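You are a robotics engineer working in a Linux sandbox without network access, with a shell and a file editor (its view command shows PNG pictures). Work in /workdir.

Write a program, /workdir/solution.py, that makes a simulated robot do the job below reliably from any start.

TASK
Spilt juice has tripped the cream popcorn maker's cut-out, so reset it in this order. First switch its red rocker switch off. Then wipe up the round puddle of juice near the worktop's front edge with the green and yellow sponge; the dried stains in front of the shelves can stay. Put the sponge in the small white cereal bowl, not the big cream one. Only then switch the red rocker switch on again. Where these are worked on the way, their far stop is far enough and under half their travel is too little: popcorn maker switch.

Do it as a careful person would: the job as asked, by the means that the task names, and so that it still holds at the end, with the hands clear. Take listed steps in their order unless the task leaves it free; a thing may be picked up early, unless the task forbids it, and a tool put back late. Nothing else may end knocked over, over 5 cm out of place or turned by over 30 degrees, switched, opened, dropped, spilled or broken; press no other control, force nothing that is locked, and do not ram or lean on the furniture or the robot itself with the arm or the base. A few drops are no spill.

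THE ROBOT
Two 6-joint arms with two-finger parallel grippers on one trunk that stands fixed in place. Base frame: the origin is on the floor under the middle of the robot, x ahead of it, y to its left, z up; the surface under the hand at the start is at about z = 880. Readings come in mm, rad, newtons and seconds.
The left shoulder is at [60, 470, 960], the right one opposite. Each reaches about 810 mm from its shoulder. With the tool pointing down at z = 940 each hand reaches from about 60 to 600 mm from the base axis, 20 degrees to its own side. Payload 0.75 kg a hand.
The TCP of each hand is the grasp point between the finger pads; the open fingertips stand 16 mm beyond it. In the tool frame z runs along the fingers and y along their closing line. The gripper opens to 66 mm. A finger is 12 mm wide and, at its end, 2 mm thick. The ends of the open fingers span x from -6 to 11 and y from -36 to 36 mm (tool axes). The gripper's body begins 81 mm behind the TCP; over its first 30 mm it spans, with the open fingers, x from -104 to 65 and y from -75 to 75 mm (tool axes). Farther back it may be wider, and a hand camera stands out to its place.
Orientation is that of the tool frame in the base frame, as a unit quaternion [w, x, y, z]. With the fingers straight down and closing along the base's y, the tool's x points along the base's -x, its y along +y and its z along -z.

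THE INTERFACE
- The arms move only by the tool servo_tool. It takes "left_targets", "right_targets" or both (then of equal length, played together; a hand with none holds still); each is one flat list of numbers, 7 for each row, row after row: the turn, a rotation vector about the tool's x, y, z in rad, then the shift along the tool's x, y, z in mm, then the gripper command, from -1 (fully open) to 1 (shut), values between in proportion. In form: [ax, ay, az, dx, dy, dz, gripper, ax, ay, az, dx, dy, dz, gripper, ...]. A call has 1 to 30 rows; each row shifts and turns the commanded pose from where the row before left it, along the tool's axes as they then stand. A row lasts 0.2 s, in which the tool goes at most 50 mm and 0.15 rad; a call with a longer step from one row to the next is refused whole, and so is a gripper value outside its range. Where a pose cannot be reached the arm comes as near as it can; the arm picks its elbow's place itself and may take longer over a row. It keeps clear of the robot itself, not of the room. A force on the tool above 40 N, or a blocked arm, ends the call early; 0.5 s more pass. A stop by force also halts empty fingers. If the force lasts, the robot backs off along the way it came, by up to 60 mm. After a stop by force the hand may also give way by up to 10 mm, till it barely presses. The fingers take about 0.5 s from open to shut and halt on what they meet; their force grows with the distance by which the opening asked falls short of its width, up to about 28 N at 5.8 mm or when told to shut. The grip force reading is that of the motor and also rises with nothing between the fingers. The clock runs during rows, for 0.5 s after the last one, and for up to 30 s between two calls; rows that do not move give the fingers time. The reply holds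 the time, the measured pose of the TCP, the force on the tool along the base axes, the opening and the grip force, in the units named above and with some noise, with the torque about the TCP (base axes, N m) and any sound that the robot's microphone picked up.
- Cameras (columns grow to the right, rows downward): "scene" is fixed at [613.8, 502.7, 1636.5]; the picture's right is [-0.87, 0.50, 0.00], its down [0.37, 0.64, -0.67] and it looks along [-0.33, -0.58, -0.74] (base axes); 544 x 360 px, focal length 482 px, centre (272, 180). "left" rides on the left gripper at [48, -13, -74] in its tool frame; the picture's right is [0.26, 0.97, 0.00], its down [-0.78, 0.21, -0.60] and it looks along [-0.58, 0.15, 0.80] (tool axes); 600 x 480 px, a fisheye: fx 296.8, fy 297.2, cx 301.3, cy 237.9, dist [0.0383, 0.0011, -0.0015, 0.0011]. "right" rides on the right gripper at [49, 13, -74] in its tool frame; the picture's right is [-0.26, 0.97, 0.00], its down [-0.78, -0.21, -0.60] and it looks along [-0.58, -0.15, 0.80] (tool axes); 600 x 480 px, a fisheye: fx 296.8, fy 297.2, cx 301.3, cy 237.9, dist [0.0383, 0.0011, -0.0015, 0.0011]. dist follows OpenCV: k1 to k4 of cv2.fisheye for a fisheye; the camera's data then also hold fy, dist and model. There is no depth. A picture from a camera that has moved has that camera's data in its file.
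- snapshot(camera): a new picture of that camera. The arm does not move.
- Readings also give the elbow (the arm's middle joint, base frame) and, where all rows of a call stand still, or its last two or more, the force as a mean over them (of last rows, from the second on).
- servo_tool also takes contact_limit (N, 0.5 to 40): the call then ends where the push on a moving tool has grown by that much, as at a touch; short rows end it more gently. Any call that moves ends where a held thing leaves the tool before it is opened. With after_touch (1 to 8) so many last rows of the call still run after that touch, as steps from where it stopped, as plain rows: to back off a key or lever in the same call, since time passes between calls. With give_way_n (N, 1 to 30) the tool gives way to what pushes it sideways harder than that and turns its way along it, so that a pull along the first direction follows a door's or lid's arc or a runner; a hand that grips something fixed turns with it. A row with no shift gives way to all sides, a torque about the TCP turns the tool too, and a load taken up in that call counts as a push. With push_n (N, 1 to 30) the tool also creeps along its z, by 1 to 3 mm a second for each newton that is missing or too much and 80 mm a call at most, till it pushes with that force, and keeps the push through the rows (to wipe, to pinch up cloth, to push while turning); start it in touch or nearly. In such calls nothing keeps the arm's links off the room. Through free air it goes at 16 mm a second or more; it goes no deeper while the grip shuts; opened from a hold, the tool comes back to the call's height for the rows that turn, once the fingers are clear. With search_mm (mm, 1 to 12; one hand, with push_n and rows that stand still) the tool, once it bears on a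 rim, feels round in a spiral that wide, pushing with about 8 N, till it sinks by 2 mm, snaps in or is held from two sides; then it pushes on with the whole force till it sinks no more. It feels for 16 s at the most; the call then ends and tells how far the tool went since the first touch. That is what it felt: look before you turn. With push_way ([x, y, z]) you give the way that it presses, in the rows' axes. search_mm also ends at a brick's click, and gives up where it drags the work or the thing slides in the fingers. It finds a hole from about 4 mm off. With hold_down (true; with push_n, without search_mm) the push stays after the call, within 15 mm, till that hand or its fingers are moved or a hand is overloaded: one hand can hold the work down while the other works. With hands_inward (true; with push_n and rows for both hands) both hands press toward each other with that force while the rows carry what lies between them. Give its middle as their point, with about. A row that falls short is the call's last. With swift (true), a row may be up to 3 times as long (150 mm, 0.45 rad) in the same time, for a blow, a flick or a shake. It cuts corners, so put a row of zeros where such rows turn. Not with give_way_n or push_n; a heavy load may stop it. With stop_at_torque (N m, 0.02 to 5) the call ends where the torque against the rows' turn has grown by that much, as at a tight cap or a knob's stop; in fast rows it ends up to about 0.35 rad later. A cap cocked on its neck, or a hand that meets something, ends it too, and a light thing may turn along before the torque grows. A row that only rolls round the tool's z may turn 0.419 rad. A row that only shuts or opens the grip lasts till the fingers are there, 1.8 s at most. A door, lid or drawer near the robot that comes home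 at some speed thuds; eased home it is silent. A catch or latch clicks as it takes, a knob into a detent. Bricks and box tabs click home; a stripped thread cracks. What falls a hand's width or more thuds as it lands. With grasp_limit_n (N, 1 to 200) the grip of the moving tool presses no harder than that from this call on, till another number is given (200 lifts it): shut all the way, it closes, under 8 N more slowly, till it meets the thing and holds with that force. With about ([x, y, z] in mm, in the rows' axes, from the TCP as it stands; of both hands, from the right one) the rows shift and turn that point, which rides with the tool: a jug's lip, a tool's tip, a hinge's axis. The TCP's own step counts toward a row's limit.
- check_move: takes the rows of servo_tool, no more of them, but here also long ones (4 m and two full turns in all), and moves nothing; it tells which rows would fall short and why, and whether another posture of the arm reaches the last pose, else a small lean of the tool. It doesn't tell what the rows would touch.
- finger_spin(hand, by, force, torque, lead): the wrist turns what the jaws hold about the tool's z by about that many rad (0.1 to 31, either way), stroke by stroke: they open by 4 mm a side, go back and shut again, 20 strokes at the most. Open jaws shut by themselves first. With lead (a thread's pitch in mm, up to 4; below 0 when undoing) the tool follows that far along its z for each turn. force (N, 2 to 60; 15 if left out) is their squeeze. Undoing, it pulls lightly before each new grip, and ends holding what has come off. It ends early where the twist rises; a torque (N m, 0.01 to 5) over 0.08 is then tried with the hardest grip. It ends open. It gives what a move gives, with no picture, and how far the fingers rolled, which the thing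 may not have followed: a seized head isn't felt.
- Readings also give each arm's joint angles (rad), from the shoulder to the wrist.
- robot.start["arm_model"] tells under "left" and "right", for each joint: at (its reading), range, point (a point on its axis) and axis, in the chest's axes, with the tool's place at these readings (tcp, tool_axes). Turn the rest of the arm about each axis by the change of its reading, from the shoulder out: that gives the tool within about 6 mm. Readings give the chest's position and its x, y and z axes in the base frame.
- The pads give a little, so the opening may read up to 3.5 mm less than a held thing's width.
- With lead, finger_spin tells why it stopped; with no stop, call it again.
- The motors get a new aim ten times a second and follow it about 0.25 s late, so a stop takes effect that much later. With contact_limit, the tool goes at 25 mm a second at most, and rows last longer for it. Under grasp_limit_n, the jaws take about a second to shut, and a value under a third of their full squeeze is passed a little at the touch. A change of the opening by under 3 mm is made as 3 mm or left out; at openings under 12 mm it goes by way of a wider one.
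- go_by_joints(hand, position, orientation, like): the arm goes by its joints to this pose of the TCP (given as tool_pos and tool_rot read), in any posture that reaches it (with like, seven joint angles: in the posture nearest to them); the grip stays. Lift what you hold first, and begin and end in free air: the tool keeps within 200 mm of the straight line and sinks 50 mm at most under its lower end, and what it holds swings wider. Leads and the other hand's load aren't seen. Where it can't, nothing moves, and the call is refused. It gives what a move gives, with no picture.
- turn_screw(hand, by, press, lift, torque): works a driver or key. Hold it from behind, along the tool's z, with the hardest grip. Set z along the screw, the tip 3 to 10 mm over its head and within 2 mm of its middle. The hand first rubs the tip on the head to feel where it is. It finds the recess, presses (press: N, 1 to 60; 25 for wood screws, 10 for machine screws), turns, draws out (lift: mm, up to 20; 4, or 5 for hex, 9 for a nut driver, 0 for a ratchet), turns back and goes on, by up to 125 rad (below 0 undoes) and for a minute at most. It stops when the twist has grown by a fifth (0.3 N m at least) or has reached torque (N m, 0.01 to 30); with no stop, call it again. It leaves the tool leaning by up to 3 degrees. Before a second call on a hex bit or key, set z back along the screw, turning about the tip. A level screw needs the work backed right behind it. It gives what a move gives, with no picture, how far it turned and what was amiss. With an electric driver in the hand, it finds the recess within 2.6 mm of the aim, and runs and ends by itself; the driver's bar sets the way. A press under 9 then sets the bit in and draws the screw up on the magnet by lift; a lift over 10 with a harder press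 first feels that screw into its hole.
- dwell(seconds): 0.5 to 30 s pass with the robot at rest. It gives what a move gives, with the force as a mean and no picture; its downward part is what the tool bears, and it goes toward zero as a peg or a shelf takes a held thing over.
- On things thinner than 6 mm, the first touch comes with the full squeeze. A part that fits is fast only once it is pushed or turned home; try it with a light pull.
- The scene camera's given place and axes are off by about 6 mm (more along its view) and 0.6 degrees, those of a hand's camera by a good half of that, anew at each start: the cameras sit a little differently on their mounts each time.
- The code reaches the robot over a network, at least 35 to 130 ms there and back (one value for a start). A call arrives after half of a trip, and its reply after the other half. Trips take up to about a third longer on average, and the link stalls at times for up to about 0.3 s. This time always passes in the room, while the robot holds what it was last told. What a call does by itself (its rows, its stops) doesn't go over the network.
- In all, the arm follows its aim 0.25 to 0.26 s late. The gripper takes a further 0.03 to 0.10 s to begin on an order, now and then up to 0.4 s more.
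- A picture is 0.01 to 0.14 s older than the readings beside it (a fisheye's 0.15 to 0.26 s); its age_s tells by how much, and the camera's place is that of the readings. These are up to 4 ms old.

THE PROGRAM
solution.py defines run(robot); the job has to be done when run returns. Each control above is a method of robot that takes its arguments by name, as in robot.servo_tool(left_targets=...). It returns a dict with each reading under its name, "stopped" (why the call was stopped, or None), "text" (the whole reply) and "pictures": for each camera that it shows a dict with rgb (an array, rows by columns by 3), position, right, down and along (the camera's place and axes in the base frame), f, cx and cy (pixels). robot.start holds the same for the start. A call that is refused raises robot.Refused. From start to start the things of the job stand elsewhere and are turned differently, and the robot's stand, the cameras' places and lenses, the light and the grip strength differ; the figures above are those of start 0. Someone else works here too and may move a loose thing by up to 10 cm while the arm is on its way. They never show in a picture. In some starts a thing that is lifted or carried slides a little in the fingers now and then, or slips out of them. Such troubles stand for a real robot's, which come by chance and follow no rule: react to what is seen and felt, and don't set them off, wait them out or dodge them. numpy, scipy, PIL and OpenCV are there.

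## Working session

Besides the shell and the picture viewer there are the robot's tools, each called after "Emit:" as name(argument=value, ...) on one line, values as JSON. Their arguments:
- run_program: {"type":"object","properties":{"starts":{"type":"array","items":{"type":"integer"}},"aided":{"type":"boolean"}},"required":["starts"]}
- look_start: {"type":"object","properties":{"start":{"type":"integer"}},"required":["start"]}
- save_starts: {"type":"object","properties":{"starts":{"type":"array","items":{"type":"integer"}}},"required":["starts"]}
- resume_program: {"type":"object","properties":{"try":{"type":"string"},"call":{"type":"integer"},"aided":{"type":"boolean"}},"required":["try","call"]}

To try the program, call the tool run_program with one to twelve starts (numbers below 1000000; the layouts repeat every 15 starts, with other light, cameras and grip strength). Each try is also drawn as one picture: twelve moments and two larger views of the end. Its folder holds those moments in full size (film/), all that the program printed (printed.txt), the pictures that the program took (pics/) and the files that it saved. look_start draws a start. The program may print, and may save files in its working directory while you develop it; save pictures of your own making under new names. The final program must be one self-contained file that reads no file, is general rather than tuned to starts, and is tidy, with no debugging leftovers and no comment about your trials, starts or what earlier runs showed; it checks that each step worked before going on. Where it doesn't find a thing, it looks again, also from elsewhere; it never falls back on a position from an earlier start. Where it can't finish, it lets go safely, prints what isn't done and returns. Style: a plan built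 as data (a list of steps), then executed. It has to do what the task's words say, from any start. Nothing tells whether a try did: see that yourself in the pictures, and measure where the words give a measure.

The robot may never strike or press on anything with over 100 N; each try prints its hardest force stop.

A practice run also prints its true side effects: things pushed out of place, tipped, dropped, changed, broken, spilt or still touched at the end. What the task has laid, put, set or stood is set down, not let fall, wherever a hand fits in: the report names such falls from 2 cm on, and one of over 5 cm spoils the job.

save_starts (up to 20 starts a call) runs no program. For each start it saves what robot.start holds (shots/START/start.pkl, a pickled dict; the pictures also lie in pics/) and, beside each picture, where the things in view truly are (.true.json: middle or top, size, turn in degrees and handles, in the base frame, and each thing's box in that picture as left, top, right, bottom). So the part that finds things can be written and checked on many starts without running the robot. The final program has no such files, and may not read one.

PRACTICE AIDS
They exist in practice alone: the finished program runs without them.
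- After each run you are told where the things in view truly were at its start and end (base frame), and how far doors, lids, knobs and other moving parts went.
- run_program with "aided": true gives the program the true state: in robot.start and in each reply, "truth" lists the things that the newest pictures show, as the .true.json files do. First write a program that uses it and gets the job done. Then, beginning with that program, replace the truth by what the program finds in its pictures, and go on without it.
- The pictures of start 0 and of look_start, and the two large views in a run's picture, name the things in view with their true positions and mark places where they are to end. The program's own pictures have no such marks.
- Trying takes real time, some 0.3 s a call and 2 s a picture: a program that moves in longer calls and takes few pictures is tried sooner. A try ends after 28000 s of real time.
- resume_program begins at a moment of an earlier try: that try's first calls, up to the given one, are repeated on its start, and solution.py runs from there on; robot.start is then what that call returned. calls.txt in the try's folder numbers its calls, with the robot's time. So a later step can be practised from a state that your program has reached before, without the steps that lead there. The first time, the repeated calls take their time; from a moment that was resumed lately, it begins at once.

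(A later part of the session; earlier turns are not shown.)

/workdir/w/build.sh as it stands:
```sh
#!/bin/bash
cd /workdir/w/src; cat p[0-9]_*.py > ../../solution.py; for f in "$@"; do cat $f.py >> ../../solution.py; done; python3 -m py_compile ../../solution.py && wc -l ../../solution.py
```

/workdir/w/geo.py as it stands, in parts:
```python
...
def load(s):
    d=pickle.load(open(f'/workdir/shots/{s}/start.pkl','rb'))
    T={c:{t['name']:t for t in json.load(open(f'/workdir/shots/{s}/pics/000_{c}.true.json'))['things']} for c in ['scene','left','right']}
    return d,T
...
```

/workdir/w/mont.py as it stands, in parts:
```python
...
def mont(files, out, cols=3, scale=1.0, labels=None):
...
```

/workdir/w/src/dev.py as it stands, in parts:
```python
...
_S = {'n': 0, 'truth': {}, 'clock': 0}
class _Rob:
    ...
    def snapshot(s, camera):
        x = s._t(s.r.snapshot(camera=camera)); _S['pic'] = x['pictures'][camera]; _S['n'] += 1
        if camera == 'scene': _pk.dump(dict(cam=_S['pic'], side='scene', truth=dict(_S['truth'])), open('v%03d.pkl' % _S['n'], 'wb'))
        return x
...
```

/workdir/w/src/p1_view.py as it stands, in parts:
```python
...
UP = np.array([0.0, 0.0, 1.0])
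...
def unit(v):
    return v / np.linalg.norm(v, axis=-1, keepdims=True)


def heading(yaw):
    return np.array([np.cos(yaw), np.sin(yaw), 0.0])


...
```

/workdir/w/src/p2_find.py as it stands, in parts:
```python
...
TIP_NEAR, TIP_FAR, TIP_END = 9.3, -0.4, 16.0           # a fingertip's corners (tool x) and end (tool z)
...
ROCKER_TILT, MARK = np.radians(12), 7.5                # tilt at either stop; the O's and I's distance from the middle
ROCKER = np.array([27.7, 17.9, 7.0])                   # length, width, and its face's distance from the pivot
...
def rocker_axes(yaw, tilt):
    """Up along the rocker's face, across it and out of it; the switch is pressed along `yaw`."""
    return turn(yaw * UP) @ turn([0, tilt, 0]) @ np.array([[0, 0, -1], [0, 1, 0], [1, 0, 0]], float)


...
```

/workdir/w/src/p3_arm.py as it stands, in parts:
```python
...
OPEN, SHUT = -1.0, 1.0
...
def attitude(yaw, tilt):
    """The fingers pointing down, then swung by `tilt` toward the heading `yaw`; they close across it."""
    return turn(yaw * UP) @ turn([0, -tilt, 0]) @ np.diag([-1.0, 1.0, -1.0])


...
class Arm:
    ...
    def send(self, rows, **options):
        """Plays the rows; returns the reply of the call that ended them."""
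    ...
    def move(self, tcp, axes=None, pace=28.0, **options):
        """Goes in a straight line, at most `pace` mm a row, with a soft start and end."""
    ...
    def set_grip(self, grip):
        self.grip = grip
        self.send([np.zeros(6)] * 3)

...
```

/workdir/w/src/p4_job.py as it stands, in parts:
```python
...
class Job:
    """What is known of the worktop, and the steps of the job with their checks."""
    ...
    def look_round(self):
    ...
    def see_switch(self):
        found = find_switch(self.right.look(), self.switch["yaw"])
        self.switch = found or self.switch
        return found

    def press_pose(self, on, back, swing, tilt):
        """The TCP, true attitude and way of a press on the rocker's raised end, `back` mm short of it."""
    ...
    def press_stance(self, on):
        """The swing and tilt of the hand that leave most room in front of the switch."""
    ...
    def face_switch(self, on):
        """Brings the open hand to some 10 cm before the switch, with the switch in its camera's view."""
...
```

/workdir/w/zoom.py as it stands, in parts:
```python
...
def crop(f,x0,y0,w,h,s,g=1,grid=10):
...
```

```bash
cd /workdir/w; python3 - <<'E'
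import json,glob
t=json.load(open(glob.glob('/workdir/shots/0/pics/*scene*.true.json')[0]))
t=t if isinstance(t,list) else t.get('things',t)
for x in t:
    if 'popcorn' in x['name'] or 'bowl' in x['name'] or 'sponge' in x['name']: print(x)
E
sed -i 's|        self.shoulder = np.array(robot.start\["arm_model"\].*|        self.shoulder = np.array([60.0, self.sign * 470.0, 960.0])|' src/p3_arm.py; grep -n shoulder src/p3_arm.py | head -3
cat > src/x_press.py <<'E'


_AIM = [9.8]
def _pp(self, on, back, swing, tilt):
    end = 1 if on else -1
    face = rocker_axes(self.switch["yaw"], -end * ROCKER_TILT)
    way = heading(self.switch["yaw"]) * np.cos(0.25) + end * UP * np.sin(0.25)
    axes = attitude(self.switch["yaw"] + swing, tilt)
    spot = self.switch["pivot"] + face @ [end * _AIM[0], 0, ROCKER[2]]
    return spot - back * way - axes @ [TIP_FAR, 0, TIP_END], axes, way
Job.press_pose = _pp
def _tr():
    s = _S['truth']['popcorn maker switch']; m = _S['truth']['popcorn maker']
    return s.get('pivot'), s.get('now')
def run(robot):
    job = Job(_Rob(robot)); arm = job.right
    job.look_round()
    for aim_off, aim_on in ((9.8, 9.8), (13, 7), (16, 4)):
      for on in (False, True):
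        _AIM[0] = aim_on if on else aim_off
        job.face_switch(on)
        if (_tr()[1] > 0) == on: continue
        stance = job.press_stance(on)
        for back, above in ((50, 30), (28, 0), (20, 0), (15, 0), (11, 0)):
            tcp, axes, way = job.press_pose(on, back, *stance)
            arm.move(tcp + above * UP, job.switch["lean"] @ axes, pace=15)
            job.see_switch()
        spot, axes, way = job.press_pose(on, 0, *stance)
        arm.set_grip(SHUT)
        up = np.cross(way, np.cross(UP, way)); up = unit(up); side = np.cross(up, way)
        print('## press', on, _AIM, np.degrees(stance), _tr())
        for i in range(14):
            r = arm.move(arm.tcp + 2 * way)
            job.robot.snapshot(camera='right'); job.robot.snapshot(camera='scene')
            o = arm.tcp - spot
            print('##   d %.1f side %.1f up %.1f F %.1f' % (o @ way, o @ side, o @ up, np.array(r['right_contact_force']) @ way), _tr(), r.get('heard') or '')
            if r.get('heard'): break
        arm.move(spot - 35 * way + 10 * UP, pace=15)
E
./build.sh dev x_press
```

```text
{'name': 'popcorn maker switch', 'centre': [572.0, -110.0, 932.0], 'handles': [[570.0, -110.0, 942.0], [566.0, -110.0, 924.0]], 'moves': 'turns', 'axis': [0.0, 1.0, 0.0], 'pivot': [575.0, -110.0, 931.0], 'now': 12.0, 'shut_open': [-12.0, 12.0], 'box': [123, 207, 134, 223]}
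{'name': 'sponge', 'centre': [431.0, -191.0, 896.0], 'corners': [[484.0, -201.0, 883.0], [460.0, -146.0, 897.0], [378.0, -181.0, 909.0], [401.0, -236.0, 883.0]], 'top_z': 912.0, 'box': [157, 149, 209, 197]}
{'name': 'cereal bowl', 'centre': [465.0, 167.0, 914.0], 'size': [150.0, 148.0, 68.0], 'yaw': -119.0, 'tilt': 0, 'foot_top_z': [880.0, 948.0], 'box': [201, 262, 298, 353]}
{'name': 'popcorn maker hood', 'centre': [650.0, -69.0, 1117.0], 'size': [106.0, 182.0, 113.0], 'yaw': 180.0, 'tilt': 0, 'foot_top_z': [1060.0, 1173.0], 'box': [12, 133, 109, 234]}
{'name': 'popcorn maker', 'centre': [648.0, -110.0, 971.0], 'size': [146.0, 142.0, 182.0], 'yaw': 180.0, 'tilt': 0, 'foot_top_z': [880.0, 1062.0], 'box': [26, 162, 131, 281]}
7:STRETCH = 598.0                                        # the farthest that the wrist is sent from the shoulder
48:        self.shoulder = np.array([60.0, self.sign * 470.0, 960.0])
61:        return np.arctan2(place[1] - self.shoulder[1], place[0] - self.shoulder[0])
1043 ../../solution.py
```

Emit:
run_program(starts=[0,3], aided=true)

```text
start 0: the program ran to its end; ended at 158 s after 262 calls; force stops 0; side effects: sponge was laid on the spill, not wiped over it; picture: runs/007_start0/film.png
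truly, at the start (base frame, mm): popcorn maker switch middle [572.0, -110.0, 932.0], turned to 12.0 degrees (shut -12.0, open 12.0); sponge middle [431.0, -191.0, 896.0]; cereal bowl middle [465.0, 167.0, 914.0], turned -119.0 degrees; dispenser knob middle [418.0, -406.0, 1031.0], turned to -0.0 degrees (shut 0.0, open 360.0); dispenser lid middle [470.0, -420.0, 1259.0], turned -105.0 degrees; cereal dispenser middle [480.0, -423.0, 1060.0], turned -105.0 degrees; popcorn maker hood middle [650.0, -69.0, 1117.0], turned 180.0 degrees; jar lid middle [550.0, 320.0, 972.0], turned -80.0 degrees; popcorn maker middle [648.0, -110.0, 971.0], turned 180.0 degrees; popping corn jar middle [550.0, 320.0, 927.0], turned -80.0 degrees
truly, at the end (base frame, mm): popcorn maker switch middle [602.0, -99.0, 931.0], turned to -12.0 degrees (shut -12.0, open 12.0); sponge middle [431.0, -191.0, 896.0]; cereal bowl middle [465.0, 167.0, 914.0], turned -119.0 degrees; popcorn maker middle [678.0, -107.0, 971.0], turned 174.0 degrees; popcorn maker hood middle [684.0, -67.0, 1117.0], turned 174.0 degrees; jar lid middle [550.0, 320.0, 972.0], turned -80.0 degrees; cereal dispenser middle [480.0, -423.0, 1060.0], turned -105.0 degrees; popping corn jar middle [550.0, 320.0, 927.0], turned -80.0 degrees; dispenser knob middle [418.0, -406.0, 1031.0], turned to -0.0 degrees (shut 0.0, open 360.0); popcorn maker cord middle [933.0, -218.0, 898.0]; popcorn bowl middle [910.0, 90.0, 930.0], turned -90.0 degrees; tea towel middle [828.0, -450.0, 883.0], its own corners [[714.0, -617.0, 881.0], [719.0, -615.0, 883.0], [718.0, -609.0, 884.0], [718.0, -604.0, 886.0]], 27% lying open
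truly, parts that move: popcorn maker switch turns from -12 (shut) to 12 (open) degrees: 12 at the start, -12 to 12 on the way, -12 at the end; dispenser knob turns from 0 (shut) to 360 (open) degrees: -0 at the start, -0 to -0 on the way, -0 at the end; dial turns from 0 (shut) to 355 (open) degrees: 0 at the start, 0 to 0 on the way, 0 at the end
5.8   
   v108 hand find_switch pivot=[591.3 -93.6 933.5] yaw=4.0 tilt=-4.6 lean=[-5.1 -3.6] share=1.0 | true [591.0, -105.0, 931.0] -12.0
      mv 139 r 1 [558.1 -97.2 938.7] F [-12.5 -11.8   1.5] gap 65.8   
   v109 hand find_switch pivot=[591.1 -94.1 933.9] yaw=2.1 tilt=-5.6 lean=[-5.  -3.2] share=1.0 | true [591.0, -105.0, 931.0] -12.0
      mv 142 r 3 [558.8 -97.1 938.8] F [-9.1 -9.5  3.3] gap 0.0   
## press True [4] [ 0. 62.] ([591.0, -105.0, 931.0], -12.0)
      mv 143 r 1 [559.7 -97.9 938.6] F [-11.2 -11.6   3.5] gap 0.0   
##   d -10.5 side -2.6 up -2.4 F -10.4 ([591.0, -105.0, 931.0], -12.0) 
      mv 144 r 1 [562.6 -97.5 939.8] F [-11.3 -12.    2.1] gap 0.0   
##   d -7.4 side -2.3 up -2.0 F -10.8 ([591.0, -105.0, 931.0], -12.0) 
      mv 145 r 1 [564.2 -98.2 939.9] F [-12.  -12.1   3.7] gap 0.0   
##   d -5.8 side -3.1 up -2.3 F -11.1 ([591.0, -105.0, 931.0], -12.0) 
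      mv 146 r 1 [565.4 -96.8 939.9] F [-13.  -12.7   3.6] gap 0.0   
##   d -4.6 side -1.7 up -2.6 F -12.1 ([591.0, -105.0, 931.0], -12.0) 
      mv 147 r 1 [566.1 -95.4 939. ] F [-13.7 -12.8   2. ] gap 0.0   
##   d -4.1 side -0.3 up -3.6 F -13.2 ([591.0, -105.0, 931.0], -12.0) 
      mv 148 r 1 [566.7 -93.7 937.1] F [-18.4 -13.9   1.6] gap 0.0   
##   d -3.9 side 1.3 up -5.7 F -17.9 ([591.0, -105.0, 931.0], -12.0) 
      mv 149 r 1 [567.7 -91.8 937.6] F [-17.4 -13.2   0.9] gap 0.0   
##   d -2.8 side 3.2 up -5.4 F -17.1 ([592.0, -106.0, 932.0], -12.0) 
      mv 150 r 1 [568.3 -90.6 938. ] F [-18.4 -13.4   1.2] gap 0.0   
##   d -2.0 side 4.4 up -5.2 F -18.0 ([592.0, -106.0, 933.0], -12.0) 
      mv 151 r 1 [569.7 -88.7 938.8] F [-19.3 -11.7   2.5] gap 0.0   
##   d -0.4 side 6.2 up -4.8 F -18.5 ([593.0, -104.0, 934.0], -12.0) 
      mv 152 r 1 [570.5 -87.4 940.5] F [-20.2 -11.8   2. ] gap 0.0   
##   d 0.8 side 7.5 up -3.4 F -19.5 ([594.0, -104.0, 936.0], -12.0) 
      mv 153 r 1 [572.8 -87.7 941.3] F [-19.4 -11.7   2.2] gap 0.0   
##   d 3.2 side 7.1 up -3.1 F -18.7 ([597.0, -103.0, 936.0], -12.0) 
      mv 154 r 1 [574.3 -87.2 940.6] F [-20.  -11.9   2.5] gap 0.0   
##   d 4.5 side 7.6 up -4.2 F -19.2 ([598.0, -103.0, 936.0], -12.0) 
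      mv 156 r 1 [576.7 -87.  942.3] F [-19.1 -12.7   1.7] gap 0.0   
##   d 7.3 side 7.7 up -3.1 F -18.5 ([600.0, -102.0, 937.0], -12.0) 
      mv 157 r 1 [580.4 -89.3 943.8] F [-17.5 -13.4   1.8] gap 0.0   
##   d 11.2 side 5.2 up -2.6 F -17.0 ([606.0, -99.0, 932.0], -11.8) 
      mv 158 r 5 [ 543.6 -101.2  925.8] F [13.3 13.7 -6.9] gap 0.0

start 3: the program ran to its end; ended at 171 s after 311 calls; force stops 0; side effects: sponge was laid on the spill, not wiped over it; picture: runs/007_start3/film.png
truly, at the start (base frame, mm): popcorn maker switch middle [572.0, -110.0, 932.0], turned to 12.0 degrees (shut -12.0, open 12.0); sponge middle [429.0, -172.0, 896.0]; cereal bowl middle [452.0, 140.0, 914.0], turned 17.0 degrees; dispenser knob middle [418.0, -406.0, 1031.0], turned to -0.0 degrees (shut 0.0, open 360.0); cereal dispenser middle [480.0, -423.0, 1060.0], turned -105.0 degrees; popcorn maker hood middle [650.0, -69.0, 1117.0], turned -180.0 degrees; jar lid middle [550.0, 320.0, 972.0], turned -80.0 degrees; popcorn maker middle [648.0, -110.0, 971.0], turned -180.0 degrees; popping corn jar middle [550.0, 320.0, 927.0], turned -80.0 degrees
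truly, at the end (base frame, mm): popcorn maker switch middle [593.0, -95.0, 931.0], turned to -12.0 degrees (shut -12.0, open 12.0); sponge middle [429.0, -172.0, 896.0]; cereal bowl middle [452.0, 140.0, 914.0], turned 17.0 degrees; popcorn maker middle [669.0, -106.0, 971.0], turned 171.0 degrees; popcorn maker hood middle [677.0, -66.0, 1117.0], turned 171.0 degrees; jar lid middle [550.0, 320.0, 972.0], turned -80.0 degrees; cereal dispenser middle [480.0, -423.0, 1060.0], turned -105.0 degrees; popping corn jar middle [550.0, 320.0, 927.0], turned -80.0 degrees; dispenser knob middle [418.0, -406.0, 1031.0], turned to -0.0 degrees (shut 0.0, open 360.0); popcorn maker cord middle [927.0, -220.0, 898.0]; popcorn bowl middle [910.0, 90.0, 930.0], turned -90.0 degrees
truly, parts that move: popcorn maker switch turns from -12 (shut) to 12 (open) degrees: 12 at the start, -12 to 12 on the way, -12 at the end; dispenser knob turns from 0 (shut) to 360 (open) degrees: -0 at the start, -0 to -0 on the way, -0 at the end; dial turns from 0 (shut) to 355 (open) degrees: 0 at the start, 0 to 0 on the way, 0 at the end
 [-8.2 -9.1  2.8] gap 65.9   
   v135 hand find_switch pivot=[585.1 -91.2 931.6] yaw=0.6 tilt=-9.2 lean=[-2.9 -0.7] share=0.96 | true [588.0, -99.0, 931.0] -12.0
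      mv 154 r 1 [552.7 -91.9 939.5] F [-8.4 -8.7  3.3] gap 65.9   
   v136 hand find_switch pivot=[584.9 -91.2 930.8] yaw=-0.3 tilt=-5.7 lean=[-2.8 -1.8] share=0.96 | true [588.0, -99.0, 931.0] -12.0
      mv 157 r 3 [553.4 -91.7 937.5] F [ -8.2 -10.5   1.2] gap 0.0   
## press True [4] [ 0. 62.] ([588.0, -99.0, 931.0], -12.0)
      mv 158 r 1 [554.2 -91.5 938.7] F [-10.8 -11.9   1.5] gap 0.0   
##   d -8.8 side -0.5 up 0.5 F -10.0 ([588.0, -99.0, 931.0], -12.0) 
      mv 159 r 1 [556.2 -91.6 939.3] F [-11.7 -12.5   2.1] gap 0.0   
##   d -6.7 side -0.6 up 0.6 F -10.8 ([588.0, -99.0, 931.0], -12.0) 
      mv 160 r 1 [557.7 -91.7 940.1] F [-11.9 -12.8   1.5] gap 0.0   
##   d -5.1 side -0.7 up 1.0 F -11.1 ([588.0, -99.0, 931.0], -12.0) 
      mv 160 r 1 [559.6 -91.7 940.4] F [-11.7 -12.5   1.5] gap 0.0   
##   d -3.2 side -0.7 up 0.8 F -10.9 ([588.0, -99.0, 931.0], -12.0) 
      mv 161 r 1 [559.9 -90.4 939.4] F [-13.5 -12.2   1.7] gap 0.0   
##   d -3.1 side 0.6 up -0.2 F -12.6 ([588.0, -99.0, 931.0], -11.8) 
      mv 162 r 1 [560.3 -89.2 938.4] F [-15.6 -13.6   1.4] gap 0.0   
##   d -3.0 side 1.8 up -1.3 F -14.7 ([588.0, -99.0, 931.0], -11.7) 
      mv 163 r 1 [560.8 -87.5 937.6] F [-17.5 -12.9   1. ] gap 0.0   
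##   d -2.7 side 3.5 up -2.2 F -16.6 ([588.0, -99.0, 931.0], -11.7) 
      mv 164 r 1 [561.9 -85.6 938.1] F [-17.2 -12.6   1.7] gap 0.0   
##   d -1.5 side 5.4 up -2.0 F -16.2 ([589.0, -99.0, 933.0], -11.8) 
      mv 165 r 1 [562.5 -84.4 939.2] F [-17.6 -12.4   0.7] gap 0.0   
##   d -0.7 side 6.6 up -1.1 F -16.8 ([589.0, -99.0, 934.0], -11.8) 
      mv 166 r 1 [564.5 -82.9 939.6] F [-14.3  -7.3   1.9] gap 0.0   
##   d 1.3 side 8.2 up -1.2 F -13.3 ([591.0, -98.0, 936.0], -12.0) 
      mv 167 r 1 [565.7 -83.4 940.5] F [-15.5  -9.2   1.6] gap 0.0   
##   d 2.7 side 7.7 up -0.6 F -14.6 ([592.0, -98.0, 938.0], -12.0) 
      mv 168 r 1 [570.2 -86.  941.4] F [-15.8 -12.5   0.5] gap 0.0   
##   d 7.3 side 5.1 up -0.8 F -15.1 ([598.0, -95.0, 933.0], -11.4) 
      mv 169 r 1 [570.9 -85.  940.7] F [-18.2 -12.9   0.8] gap 0.0   
##   d 7.8 side 6.1 up -1.7 F -17.4 ([598.0, -95.0, 933.0], -11.4) 
      mv 170 r 1 [571.4 -83.6 941.6] F [-18.7 -12.7   0.8] gap 0.0   
##   d 8.5 side 7.5 up -0.9 F -17.9 ([599.0, -95.0, 934.0], -11.5) 
      mv 171 r 4 [539.6 -98.1 924.7] F [12.5 13.8 -5.5] gap 0.0
```

```bash
cd /workdir; for s in 0 3; do grep '^##' runs/007_start$s/printed.txt | sed 's/\.0,/,/g; s/\.0\]/]/g' | awk '/press/{n++} n<6' | cut -c3-90 | awk '/press/{print;next} {if ($2+0>-7) print}'; done
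```

```text
 press False [9.8] [ 0. 52.] ([575, -110, 931], 12.0)
   d -6.9 side -1.3 up -0.4 F -13.5 ([575, -110, 931], 12.0) 
   d -4.7 side 0.0 up -0.2 F -14.2 ([575, -110, 931], 12.0) 
   d -3.4 side 0.6 up -0.9 F -16.4 ([575, -110, 931], 11.6) 
   d -3.3 side 2.8 up -0.3 F -19.0 ([575, -110, 931], 11.4) 
   d -2.8 side 5.0 up -1.1 F -21.0 ([575, -110, 931], 11.1) 
   d -2.6 side 7.0 up -1.8 F -22.8 ([576, -110, 931], 10.7) 
   d -1.4 side 8.4 up -2.8 F -22.6 ([576, -110, 931], 10.0) 
   d 3.6 side 6.0 up -5.9 F -18.7 ([576, -110, 931], -12.0) click
 press True [9.8] [ 0. 62.] ([576, -110, 931], -12.0)
   d -6.7 side -2.7 up -0.2 F -11.5 ([576, -110, 931], -12.0) 
   d -4.4 side -2.3 up 0.7 F -11.3 ([576, -110, 931], -12.0) 
   d -3.6 side -1.3 up -0.0 F -12.0 ([576, -110, 931], -11.9) 
   d -3.3 side -0.1 up -2.0 F -15.9 ([576, -110, 931], -11.7) 
   d -2.3 side 1.8 up -2.0 F -15.9 ([577, -110, 932], -11.5) 
   d -1.7 side 3.4 up -3.0 F -17.0 ([577, -110, 934], -11.6) 
   d -0.2 side 5.1 up -2.1 F -18.4 ([578, -110, 935], -11.6) 
   d 2.3 side 4.7 up -1.9 F -18.4 ([580, -110, 940], -11.9) 
   d 3.9 side 4.7 up -2.0 F -17.6 ([582, -110, 938], -11.9) 
   d 5.8 side 4.4 up -2.3 F -18.2 ([583, -110, 940], -12.0) 
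   d 7.7 side 4.4 up -2.8 F -19.2 ([585, -110, 940], -12.0) 
   d 10.0 side 4.1 up -1.9 F -18.6 ([587, -110, 942], -11.9) 
   d 11.6 side 4.5 up -2.2 F -19.7 ([589, -110, 944], -12.0) 
 press True [7] [ 0. 62.] ([583, -110, 931], -12.0)
   d -6.9 side 0.0 up 1.3 F -12.0 ([583, -110, 931], -12.0) 
   d -4.6 side 0.3 up 2.2 F -12.5 ([583, -110, 931], -12.0) 
   d -3.7 side -0.3 up 2.6 F -12.6 ([583, -110, 931], -12.0) 
   d -3.2 side 1.8 up 0.5 F -16.6 ([583, -110, 931], -11.6) 
   d -2.9 side 2.6 up -0.4 F -17.6 ([583, -110, 931], -11.6) 
   d -1.3 side 4.9 up -0.2 F -17.6 ([584, -110, 934], -11.6) 
   d -0.3 side 6.2 up -1.0 F -18.2 ([585, -110, 935], -11.7) 
   d 0.9 side 6.9 up -0.7 F -18.4 ([585, -110, 937], -11.8) 
   d 3.4 side 5.8 up -0.7 F -16.0 ([591, -105, 931], -11.6) 
   d 5.4 side 5.6 up -1.9 F -18.7 ([591, -105, 932], -11.5) 
   d 7.1 side 7.6 up -1.0 F -19.2 ([592, -105, 934], -11.5) 
   d 8.8 side 8.3 up -0.9 F -18.8 ([593, -105, 936], -11.6) 
 press True [4] [ 0. 62.] ([591, -105, 931], -12.0)
   d -5.8 side -3.1 up -2.3 F -11.1 ([591, -105, 931], -12.0) 
   d -4.6 side -1.7 up -2.6 F -12.1 ([591, -105, 931], -12.0) 
   d -4.1 side -0.3 up -3.6 F -13.2 ([591, -105, 931], -12.0) 
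   d -3.9 side 1.3 up -5.7 F -17.9 ([591, -105, 931], -12.0) 
   d -2.8 side 3.2 up -5.4 F -17.1 ([592, -106, 932], -12.0) 
   d -2.0 side 4.4 up -5.2 F -18.0 ([592, -106, 933], -12.0) 
   d -0.4 side 6.2 up -4.8 F -18.5 ([593, -104, 934], -12.0) 
   d 0.8 side 7.5 up -3.4 F -19.5 ([594, -104, 936], -12.0) 
   d 3.2 side 7.1 up -3.1 F -18.7 ([597, -103, 936], -12.0) 
   d 4.5 side 7.6 up -4.2 F -19.2 ([598, -103, 936], -12.0) 
   d 7.3 side 7.7 up -3.1 F -18.5 ([600, -102, 937], -12.0) 
   d 11.2 side 5.2 up -2.6 F -17.0 ([606, -99, 932], -11.8) 
 press False [9.8] [ 0. 52.] ([576, -110, 931], 12.0)
   d -5.4 side -0.6 up -0.9 F -14.0 ([576, -110, 931], 12.0) 
   d -3.5 side 0.0 up -0.9 F -12.5 ([576, -110, 931], 12.0) 
   d -2.5 side 1.1 up -1.0 F -15.8 ([576, -110, 931], 11.1) 
   d -1.5 side 3.2 up -1.2 F -17.3 ([576, -110, 931], 7.2) 
   d 1.0 side 1.9 up -2.4 F -14.9 ([576, -110, 931], -12.0) click
 press True [9.8] [ 0. 62.] ([576, -110, 931], -12.0)
   d -5.6 side -1.6 up 0.4 F -12.3 ([576, -110, 931], -12.0) 
   d -3.5 side -1.7 up 0.3 F -11.1 ([576, -110, 931], -12.0) 
   d -3.0 side -0.3 up -0.7 F -13.1 ([576, -110, 931], -11.4) 
   d -2.9 side 1.3 up -2.4 F -16.1 ([576, -110, 931], -10.5) 
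   d -1.3 side 2.2 up -1.2 F -12.8 ([576, -110, 931], 11.9) 
   d 2.0 side 2.1 up 1.2 F -15.7 ([576, -110, 931], 12.0) 
   d 2.7 side 4.9 up 1.6 F -18.2 ([576, -110, 931], 12.0) 
   d 3.1 side 7.2 up 1.9 F -19.7 ([576, -110, 931], 12.0) 
   d 4.5 side 9.3 up 2.6 F -19.8 ([576, -109, 931], 12.0) 
   d 5.5 side 10.2 up 2.7 F -21.0 ([577, -107, 931], 12.0) 
   d 6.6 side 11.1 up 3.0 F -20.0 ([578, -106, 931], 12.0) 
   d 8.0 side 12.3 up 3.3 F -19.8 ([579, -105, 931], 12.0) 
 press False [13] [ 0. 52.] ([579, -105, 931], 12.0)
   d -6.6 side 0.5 up -1.1 F -12.6 ([579, -105, 931], 12.0) 
   d -5.2 side 1.4 up -0.3 F -13.4 ([579, -105, 931], 12.0) 
   d -2.5 side 1.4 up -0.9 F -14.6 ([579, -105, 931], 11.2) 
   d -2.0 side 2.8 up -0.9 F -16.0 ([579, -105, 931], 9.4) 
   d 0.5 side 2.5 up -1.2 F -12.7 ([579, -105, 931], -11.9) 
   d 2.8 side 1.7 up -2.2 F -14.6 ([579, -105, 931], -12.0) 
   d 3.8 side 2.7 up -3.8 F -15.5 ([579, -105, 931], -12.0) 
   d 5.6 side 2.7 up -5.0 F -16.4 ([579, -105, 931], -12.0) 
   d 7.3 side 3.8 up -5.6 F -20.1 ([579, -105, 931], -12.0) 
   d 7.5 side 4.5 up -5.4 F -19.7 ([579, -104, 931], -12.0) 
   d 8.4 side 5.6 up -5.6 F -22.1 ([580, -103, 931], -12.0) 
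   d 10.3 side 7.5 up -5.5 F -20.5 ([581, -101, 931], -12.0) 
 press True [7] [ 0. 62.] ([581, -101, 931], -12.0)
   d -6.3 side 1.1 up 0.4 F -10.6 ([581, -101, 931], -12.0) 
   d -4.6 side 0.5 up -0.5 F -11.7 ([581, -101, 931], -12.0) 
   d -3.5 side 1.3 up -0.7 F -11.0 ([581, -101, 931], -11.8) 
   d -3.1 side 2.5 up -1.8 F -15.4 ([581, -101, 931], -11.3) 
   d -2.8 side 4.7 up -2.8 F -16.1 ([581, -101, 931], -11.1) 
   d -2.5 side 6.2 up -3.0 F -17.2 ([581, -101, 932], -11.1) 
   d -1.4 side 7.4 up -2.4 F -17.8 ([582, -101, 933], -11.2) 
   d -0.2 side 8.6 up -3.1 F -18.1 ([583, -101, 935], -11.7) 
   d 1.8 side 8.3 up -2.8 F -18.0 ([585, -101, 939], -12.0) 
   d 3.4 side 8.7 up -2.6 F -18.1 ([586, -100, 937], -12.0) 
   d 6.0 side 9.0 up -2.1 F -18.5 ([588, -99, 939], -12.0) 
   d 7.6 side 8.6 up -3.0 F -17.6 ([590, -99, 939], -12.0) 
 press True [4] [ 0. 62.] ([588, -99, 931], -12.0)
   d -6.7 side -0.6 up 0.6 F -10.8 ([588, -99, 931], -12.0) 
   d -5.1 side -0.7 up 1.0 F -11.1 ([588, -99, 931], -12.0) 
   d -3.2 side -0.7 up 0.8 F -10.9 ([588, -99, 931], -12.0) 
   d -3.1 side 0.6 up -0.2 F -12.6 ([588, -99, 931], -11.8) 
   d -3.0 side 1.8 up -1.3 F -14.7 ([588, -99, 931], -11.7) 
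   d -2.7 side 3.5 up -2.2 F -16.6 ([588, -99, 931], -11.7) 
   d -1.5 side 5.4 up -2.0 F -16.2 ([589, -99, 933], -11.8) 
   d -0.7 side 6.6 up -1.1 F -16.8 ([589, -99, 934], -11.8) 
   d 1.3 side 8.2 up -1.2 F -13.3 ([591, -98, 936], -12.0) 
   d 2.7 side 7.7 up -0.6 F -14.6 ([592, -98, 938], -12.0) 
   d 7.3 side 5.1 up -0.8 F -15.1 ([598, -95, 933], -11.4) 
   d 7.8 side 6.1 up -1.7 F -17.4 ([598, -95, 933], -11.4) 
   d 8.5 side 7.5 up -0.9 F -17.9 ([599, -95, 934], -11.5) 
```

```bash
cd /workdir; ls runs/007_start0/pics | grep png | sed -n 8,90p | tr '\n' ' '; grep -n 'press True \[9.8' -B3 runs/007_start0/printed.txt | cut -c1-120; cat w/mont.py; cat w/zoom.py
```

```text
008_scene.png 010_right.png 012_left.png 017_right.png 020_right.png 024_right.png 027_right.png 031_right.png 034_right.png 037_right.png 039_scene.png 041_right.png 042_scene.png 044_right.png 045_scene.png 047_right.png 048_scene.png 050_right.png 051_scene.png 053_right.png 054_scene.png 056_right.png 057_scene.png 059_right.png 060_scene.png 062_right.png 063_scene.png 065_right.png 066_scene.png 072_right.png 075_right.png 079_right.png 082_right.png 086_right.png 089_right.png 093_right.png 094_scene.png 096_right.png 097_scene.png 099_right.png 100_scene.png 102_right.png 103_scene.png 105_right.png 106_scene.png 108_right.png 109_scene.png 111_right.png 112_scene.png 114_right.png 115_scene.png 117_right.png 118_scene.png 120_right.png 121_scene.png 123_right.png 124_scene.png 126_right.png 127_scene.png 129_right.png 130_scene.png 132_right.png 133_scene.png 139_right.png 144_right.png 148_right.png 151_right.png 155_right.png 158_right.png 162_right.png 165_right.png 166_scene.png 168_right.png 169_scene.png 171_right.png 172_scene.png 174_right.png 175_scene.png 177_right.png 178_scene.png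 180_right.png 181_scene.png 183_right.png 58-      mv 58 r 1 [ 542.  -104.   944.5] F [-10.9 -11.4   3.3] gap 65.6   
59-   v039 hand find_switch pivot=[575.9 -98.8 932.6] yaw=6.5 tilt=-4.0 lean=[-4.9 -5.7] share=1.0 | true [576.0, -110.0
60-      mv 61 r 3 [ 542.8 -103.8  945.2] F [-10.1 -10.2   3.3] gap 0.0   
61:## press True [9.8] [ 0. 62.] ([576.0, -110.0, 931.0], -12.0)
import sys, cv2, numpy as np, glob, os
def mont(files, out, cols=3, scale=1.0, labels=None):
    ims=[]
    for i,f in enumerate(files):
        im=cv2.imread(f) if isinstance(f,str) else f.copy()
        if scale!=1: im=cv2.resize(im,None,fx=scale,fy=scale,interpolation=cv2.INTER_AREA if scale<1 else cv2.INTER_CUBIC)
        cv2.putText(im,str(labels[i] if labels else (f if isinstance(f,str) else i)),(4,16),cv2.FONT_HERSHEY_SIMPLEX,0.5,(255,0,255),1)
        ims.append(im)
    H=max(i.shape[0] for i in ims); W=max(i.shape[1] for i in ims)
    rows=(len(ims)+cols-1)//cols
    M=np.zeros((rows*H,cols*W,3),np.uint8)
    for k,im in enumerate(ims):
        M[k//cols*H:k//cols*H+im.shape[0],k%cols*W:k%cols*W+im.shape[1]]=im
    cv2.imwrite(out,M)
if __name__=='__main__':
    mont(sys.argv[4:],sys.argv[1],int(sys.argv[2]),float(sys.argv[3]))
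import cv2, numpy as np
from mont import mont
def crop(f,x0,y0,w,h,s,g=1,grid=10):
    im=(cv2.imread(f) if isinstance(f,str) else f)[y0:y0+h,x0:x0+w]
    im=(255*(im/255.)**g).astype(np.uint8)
    im=cv2.resize(im,None,fx=s,fy=s,interpolation=cv2.INTER_CUBIC)
    if grid:
        for x in range(-(-x0//grid)*grid,x0+w,grid):
            X=int((x-x0+.5)*s); cv2.line(im,(X,im.shape[0]-8),(X,im.shape[0]),(255,255,0),1); 
            if x%(2*grid)==0: cv2.putText(im,str(x),(X-12,im.shape[0]-10),0,0.4,(255,255,0),1)
        for y in range(-(-y0//grid)*grid,y0+h,grid):
            Y=int((y-y0+.5)*s); cv2.line(im,(0,Y),(8,Y),(255,255,0),1); cv2.putText(im,str(y),(10,Y+4),0,0.4,(255,255,0),1)
    return im
```

```bash
cd /workdir; cat > /tmp/m.py <<'E'
import sys; sys.path.insert(0,'/workdir/w')
from zoom import crop; from mont import mont
d='runs/007_start0/pics/'
n=[37,50,53,59,62,65,89,102,105,108,114,120]
mont([crop(d+'%03d_right.png'%i,240,215,120,130,2.5,0.6,0) for i in n],'/tmp/a.png',6,1,n)
E
python3 /tmp/m.py
```

```text
(no output)
```

View /tmp/a.png

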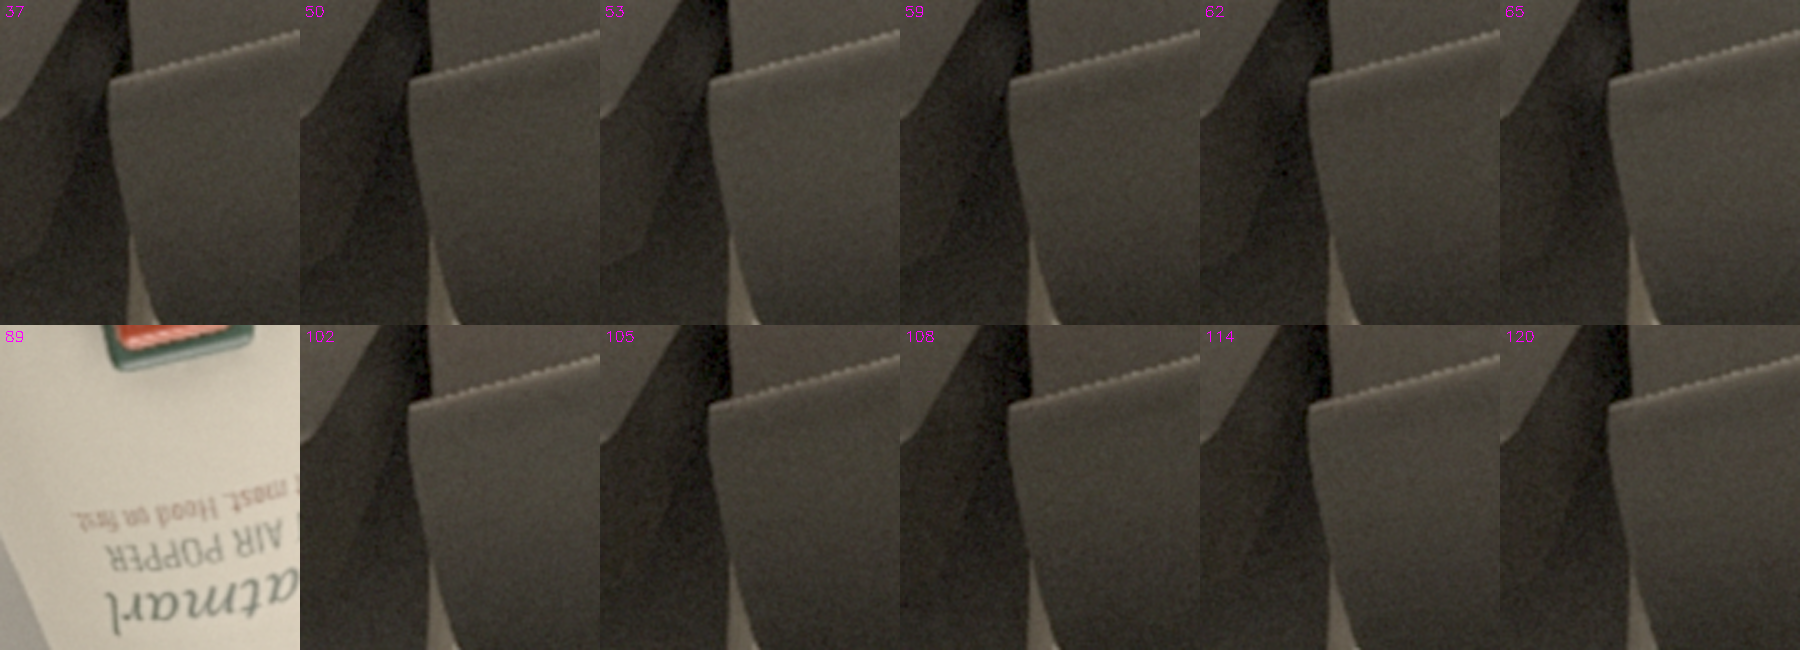

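```bash
cd /workdir; sed -i 's/240,215,120,130,2.5/240,115,120,130,2.2/' /tmp/m.py; python3 /tmp/m.py
```

```text
(no output)
```

View /tmp/a.png

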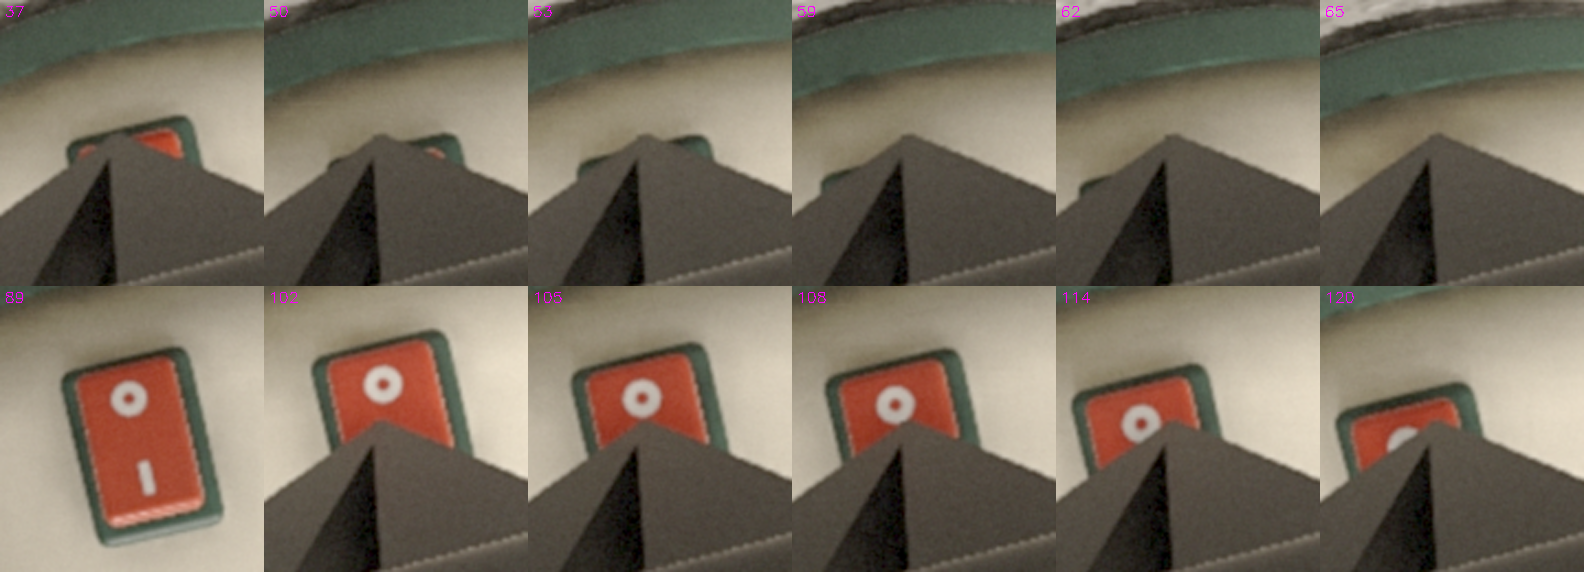

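```bash
cd /workdir/w; cat > src/x_press.py <<'E'


_P = {}
def _pp(self, on, back, swing, tilt):
    end = 1 if on else -1
    face = rocker_axes(self.switch["yaw"], -end * ROCKER_TILT)
    el = np.radians(_P.get('el', 0))
    way = heading(self.switch["yaw"]) * np.cos(el) + UP * np.sin(el)
    axes = attitude(self.switch["yaw"] + swing, tilt)
    spot = self.switch["pivot"] + face @ [end * _P.get('aim', 10), 0, ROCKER[2]]
    return spot - back * way - axes @ [TIP_FAR, 0, TIP_END], axes, way
Job.press_pose = _pp
def _tr():
    s = _S['truth']['popcorn maker switch']
    return [int(v) for v in s.get('pivot')], s.get('now')
OFF = [(52, 13, -15, 1, 10), (52, 16, -15, 0, 10), (52, 13, -15, 1, 7), (52, 16, -15, 1, 7), (52, 13, -15, 0, 10), (52, 10, -15, 1, 7), (52, 19, -15, 1, 7), (52, 13, -15, 1, 4)]
ON = [(72, 14, 15, 1, 10), (72, 14, 30, 0, 10), (72, 14, 30, 1, 7), (62, 12, 30, 1, 7), (72, 17, 15, 1, 7), (72, 11, 15, 1, 7), (72, 14, 0, 1, 7), (72, 14, 15, 1, 4)]
def run(robot):
    job = Job(_Rob(robot)); arm = job.right
    job.look_round()
    lists = {True: list(ON), False: list(OFF)}
    job.face_switch(False)
    for _ in range(14):
        on = _tr()[1] < 0
        if not lists[on]: break
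        par = lists[on].pop(0)
        tilt, _P['aim'], _P['el'], jab, depth = par
        stance = (0, np.radians(tilt))
        for back, above in ((50, 30), (28, 0), (18, 0), (13, 0), (11, 0)):
            tcp, axes, way = job.press_pose(on, back, *stance)
            arm.move(tcp + above * UP, job.switch["lean"] @ axes, pace=15)
            job.see_switch()
        spot, axes, way = job.press_pose(on, 0, *stance)
        arm.set_grip(SHUT)
        up = np.cross(way, np.cross(UP, way)); up = unit(up); side = np.cross(up, way)
        before = _tr(); o = arm.tcp - spot; heard = ''
        s0 = 'from d %.1f s %.1f u %.1f' % (o @ way, o @ side, o @ up)
        n = 1 if jab else 12
        step = (depth - o @ way) / n
        r = arm.send([np.r_[0, 0, 0, step * way @ arm.axes]] * n)
        o = arm.tcp - spot
        s1 = 'to d %.1f s %.1f u %.1f F %.1f' % (o @ way, o @ side, o @ up, np.array(r['right_contact_force']) @ way)
        r2 = arm.move(spot - 35 * way + 10 * UP, pace=15)
        job.face_switch(False)
        after = _tr()
        print('##', 'ON ' if on else 'OFF', par, s0, s1, r.get('heard') or '-', r2.get('heard') or '-', np.array(after[0]) - before[0], after[1], 'OK' if (after[1] > 0) == on else 'FAIL')
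E
./build.sh dev x_press
```

```text
1051 ../../solution.py
```

Emit:
run_program(starts=[0], aided=true)

```text
start 0: the program ran to its end; ended at 278 s after 280 calls; force stops 0; side effects: sponge was laid on the spill, not wiped over it; picture: runs/008_start0/film.png
truly, at the start (base frame, mm): popcorn maker switch middle [572.0, -110.0, 932.0], turned to 12.0 degrees (shut -12.0, open 12.0); sponge middle [431.0, -191.0, 896.0]; cereal bowl middle [465.0, 167.0, 914.0], turned -119.0 degrees; dispenser knob middle [418.0, -406.0, 1031.0], turned to -0.0 degrees (shut 0.0, open 360.0); dispenser lid middle [470.0, -420.0, 1259.0], turned -105.0 degrees; cereal dispenser middle [480.0, -423.0, 1060.0], turned -105.0 degrees; popcorn maker hood middle [650.0, -69.0, 1117.0], turned 180.0 degrees; jar lid middle [550.0, 320.0, 972.0], turned -80.0 degrees; popcorn maker middle [648.0, -110.0, 971.0], turned 180.0 degrees; popping corn jar middle [550.0, 320.0, 927.0], turned -80.0 degrees
truly, at the end (base frame, mm): popcorn maker switch middle [586.0, -90.0, 931.0], turned to -12.0 degrees (shut -12.0, open 12.0); sponge middle [431.0, -191.0, 896.0]; cereal bowl middle [465.0, 167.0, 914.0], turned -119.0 degrees; popcorn maker middle [661.0, -102.0, 971.0], turned 171.0 degrees; popcorn maker hood middle [669.0, -62.0, 1117.0], turned 171.0 degrees; jar lid middle [550.0, 320.0, 972.0], turned -80.0 degrees; dispenser knob middle [418.0, -406.0, 1031.0], turned to -0.0 degrees (shut 0.0, open 360.0); popping corn jar middle [550.0, 320.0, 927.0], turned -80.0 degrees; cereal dispenser middle [480.0, -423.0, 1060.0], turned -105.0 degrees; dispenser lid middle [470.0, -420.0, 1259.0], turned -105.0 degrees
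truly, parts that move: popcorn maker switch turns from -12 (shut) to 12 (open) degrees: 12 at the start, -12 to 12 on the way, -12 at the end; dispenser knob turns from 0 (shut) to 360 (open) degrees: -0 at the start, -0 to -0 on the way, -0 at the end; dial turns from 0 (shut) to 355 (open) degrees: 0 at the start, 0 to 0 on the way, 0 at the end
nd find_switch pivot=[586.3 -84.8 934.7] yaw=0.7 tilt=-2.6 lean=[-5.  -3.9] share=1.0 | true [586.0, -96.0, 931.0] -12.0
      mv 246 r 1 [551.5 -83.4 942.3] F [ 5.8  9.5 -1.9] gap 65.9   
   v073 hand find_switch pivot=[585.4 -84.2 935.1] yaw=0.1 tilt=-1.4 lean=[-5.  -3.1] share=0.96 | true [586.0, -96.0, 931.0] -12.0
      mv 250 r 3 [551.5 -83.7 941.9] F [ 1.   1.2 -1.6] gap 0.0   
      mv 250 r 1 [560.  -81.  949.4] F [-15.4 -14.2   2.6] gap 0.0   
      mv 252 r 4 [534.3 -87.6 942.1] F [11.7 14.6 -6.5] gap 0.0   
      mv 253 r 3 [533.6 -88.4 943.1] F [10.5 13.7 -8.6] gap 65.8   
      mv 255 r 6 [ 461.9  -86.4 1003.3] F [ 2.2  0.1 -7.8] gap 65.8   
   v074 hand find_switch pivot=[583.7 -80.  931.4] yaw=-5.8 tilt=-14.6 lean=[-4.  -3.8] share=0.81 | true [588.0, -92.0, 931.0] -12.0
## ON  (72, 14, 0, 1, 7) from d -8.8 s 0.5 u -10.0 to d -0.3 s 3.2 u -2.5 F -15.4 - - [2 4 0] -12.0 FAIL
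      mv 258 r 6 [508.6 -70.9 987.2] F [ -8.2 -13.8   2. ] gap 65.8   
   v075 hand find_switch pivot=[584.5 -79.1 932.9] yaw=-2.8 tilt=-12.3 lean=[-5.7 -4.8] share=1.0 | true [588.0, -92.0, 931.0] -12.0
      mv 262 r 5 [532.2 -76.7 945.1] F [-6.6 -8.   4.3] gap 65.8   
   v076 hand find_switch pivot=[587.4 -79.5 932.9] yaw=-1.9 tilt=3.0 lean=[-4.9 -4.8] share=0.81 | true [588.0, -92.0, 931.0] -12.0
      mv 264 r 1 [544.2 -77.5 944.3] F [ -9.6 -11.8   2.7] gap 65.8   
   v077 hand find_switch pivot=[587.3 -80.2 933.5] yaw=-1.8 tilt=2.5 lean=[-5.  -4.7] share=0.81 | true [588.0, -92.0, 931.0] -12.0
      mv 266 r 1 [550.  -79.6 946.7] F [-11.5 -13.6   3.2] gap 65.8   
   v078 hand find_switch pivot=[586.8 -80.5 933.9] yaw=-2.1 tilt=2.8 lean=[-5.1 -4.6] share=0.81 | true [588.0, -92.0, 931.0] -12.0
      mv 268 r 1 [551.6 -78.9 947.6] F [-10.2 -15.    4.1] gap 65.8   
   v079 hand find_switch pivot=[587.4 -80.9 934.3] yaw=-1.3 tilt=-2.0 lean=[-5.2 -4.5] share=0.81 | true [588.0, -92.0, 931.0] -12.0
      mv 271 r 3 [551.9 -78.8 947.7] F [-5.9 -8.3  4.2] gap 0.0   
      mv 272 r 1 [560.6 -76.3 950.1] F [-18.5 -15.1   3.8] gap 0.0   
      mv 274 r 4 [535.3 -82.7 932.8] F [12.3 15.4 -7.3] gap 0.0   
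      mv 275 r 3 [534.9 -83.2 932.9] F [ 9.  11.9 -7.4] gap 65.8   
      mv 277 r 6 [ 464.   -82.4 1003.4] F [ 2.1  0.1 -7.4] gap 65.8   
   v080 hand find_switch pivot=[585.3 -77.8 931.5] yaw=-7.1 tilt=-13.9 lean=[-4.2 -3.7] share=0.79 | true [589.0, -90.0, 931.0] -12.0
## ON  (72, 14, 15, 1, 4) from d -11.0 s 1.3 u -0.6 to d -2.0 s 4.0 u -0.6 F -16.6 - - [1 2 0] -12.0 FAIL
```

```bash
cd /workdir; grep '^##' runs/008_start0/printed.txt | cut -c3-
```

```text
 OFF (52, 13, -15, 1, 10) from d -11.3 s 2.5 u -0.8 to d 3.8 s 6.5 u -4.1 F -17.8 click - [1 0 0] -12.0 OK
 ON  (72, 14, 15, 1, 10) from d -11.9 s 0.6 u -0.3 to d 6.1 s 3.7 u 2.2 F -19.0 click - [2 4 0] 12.0 OK
 OFF (52, 16, -15, 0, 10) from d -9.2 s -0.3 u 0.0 to d 3.8 s -0.2 u -4.1 F -19.0 - click [0 2 0] 11.9 FAIL
 OFF (52, 13, -15, 1, 7) from d -8.7 s 0.5 u -9.3 to d -2.1 s 5.0 u -0.1 F -20.2 - - [0 0 0] 12.0 FAIL
 OFF (52, 16, -15, 1, 7) from d -10.6 s -0.5 u 0.3 to d 3.8 s 1.7 u -2.0 F -15.9 click - [0 0 0] -12.0 OK
 ON  (72, 14, 30, 0, 10) from d -12.2 s 1.4 u -5.0 to d 9.5 s 6.1 u 3.6 F -15.1 - - [ 2 -1  0] -12.0 FAIL
 ON  (72, 14, 30, 1, 7) from d -13.7 s 0.6 u -7.3 to d 3.5 s 5.2 u -0.6 F -13.7 - - [1 0 0] -12.0 FAIL
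 ON  (62, 12, 30, 1, 7) from d -11.2 s 1.5 u -3.0 to d 1.3 s 6.9 u 0.9 F -14.5 - - [0 0 0] -12.0 FAIL
 ON  (72, 17, 15, 1, 7) from d -12.7 s 0.5 u -3.2 to d 3.2 s 4.7 u 3.9 F -15.8 - - [2 4 0] -12.0 FAIL
 ON  (72, 11, 15, 1, 7) from d -10.7 s 1.6 u 0.1 to d 0.3 s 6.9 u 0.3 F -16.1 - - [3 5 0] -12.0 FAIL
 ON  (72, 14, 0, 1, 7) from d -8.8 s 0.5 u -10.0 to d -0.3 s 3.2 u -2.5 F -15.4 - - [2 4 0] -12.0 FAIL
 ON  (72, 14, 15, 1, 4) from d -11.0 s 1.3 u -0.6 to d -2.0 s 4.0 u -0.6 F -16.6 - - [1 2 0] -12.0 FAIL
```

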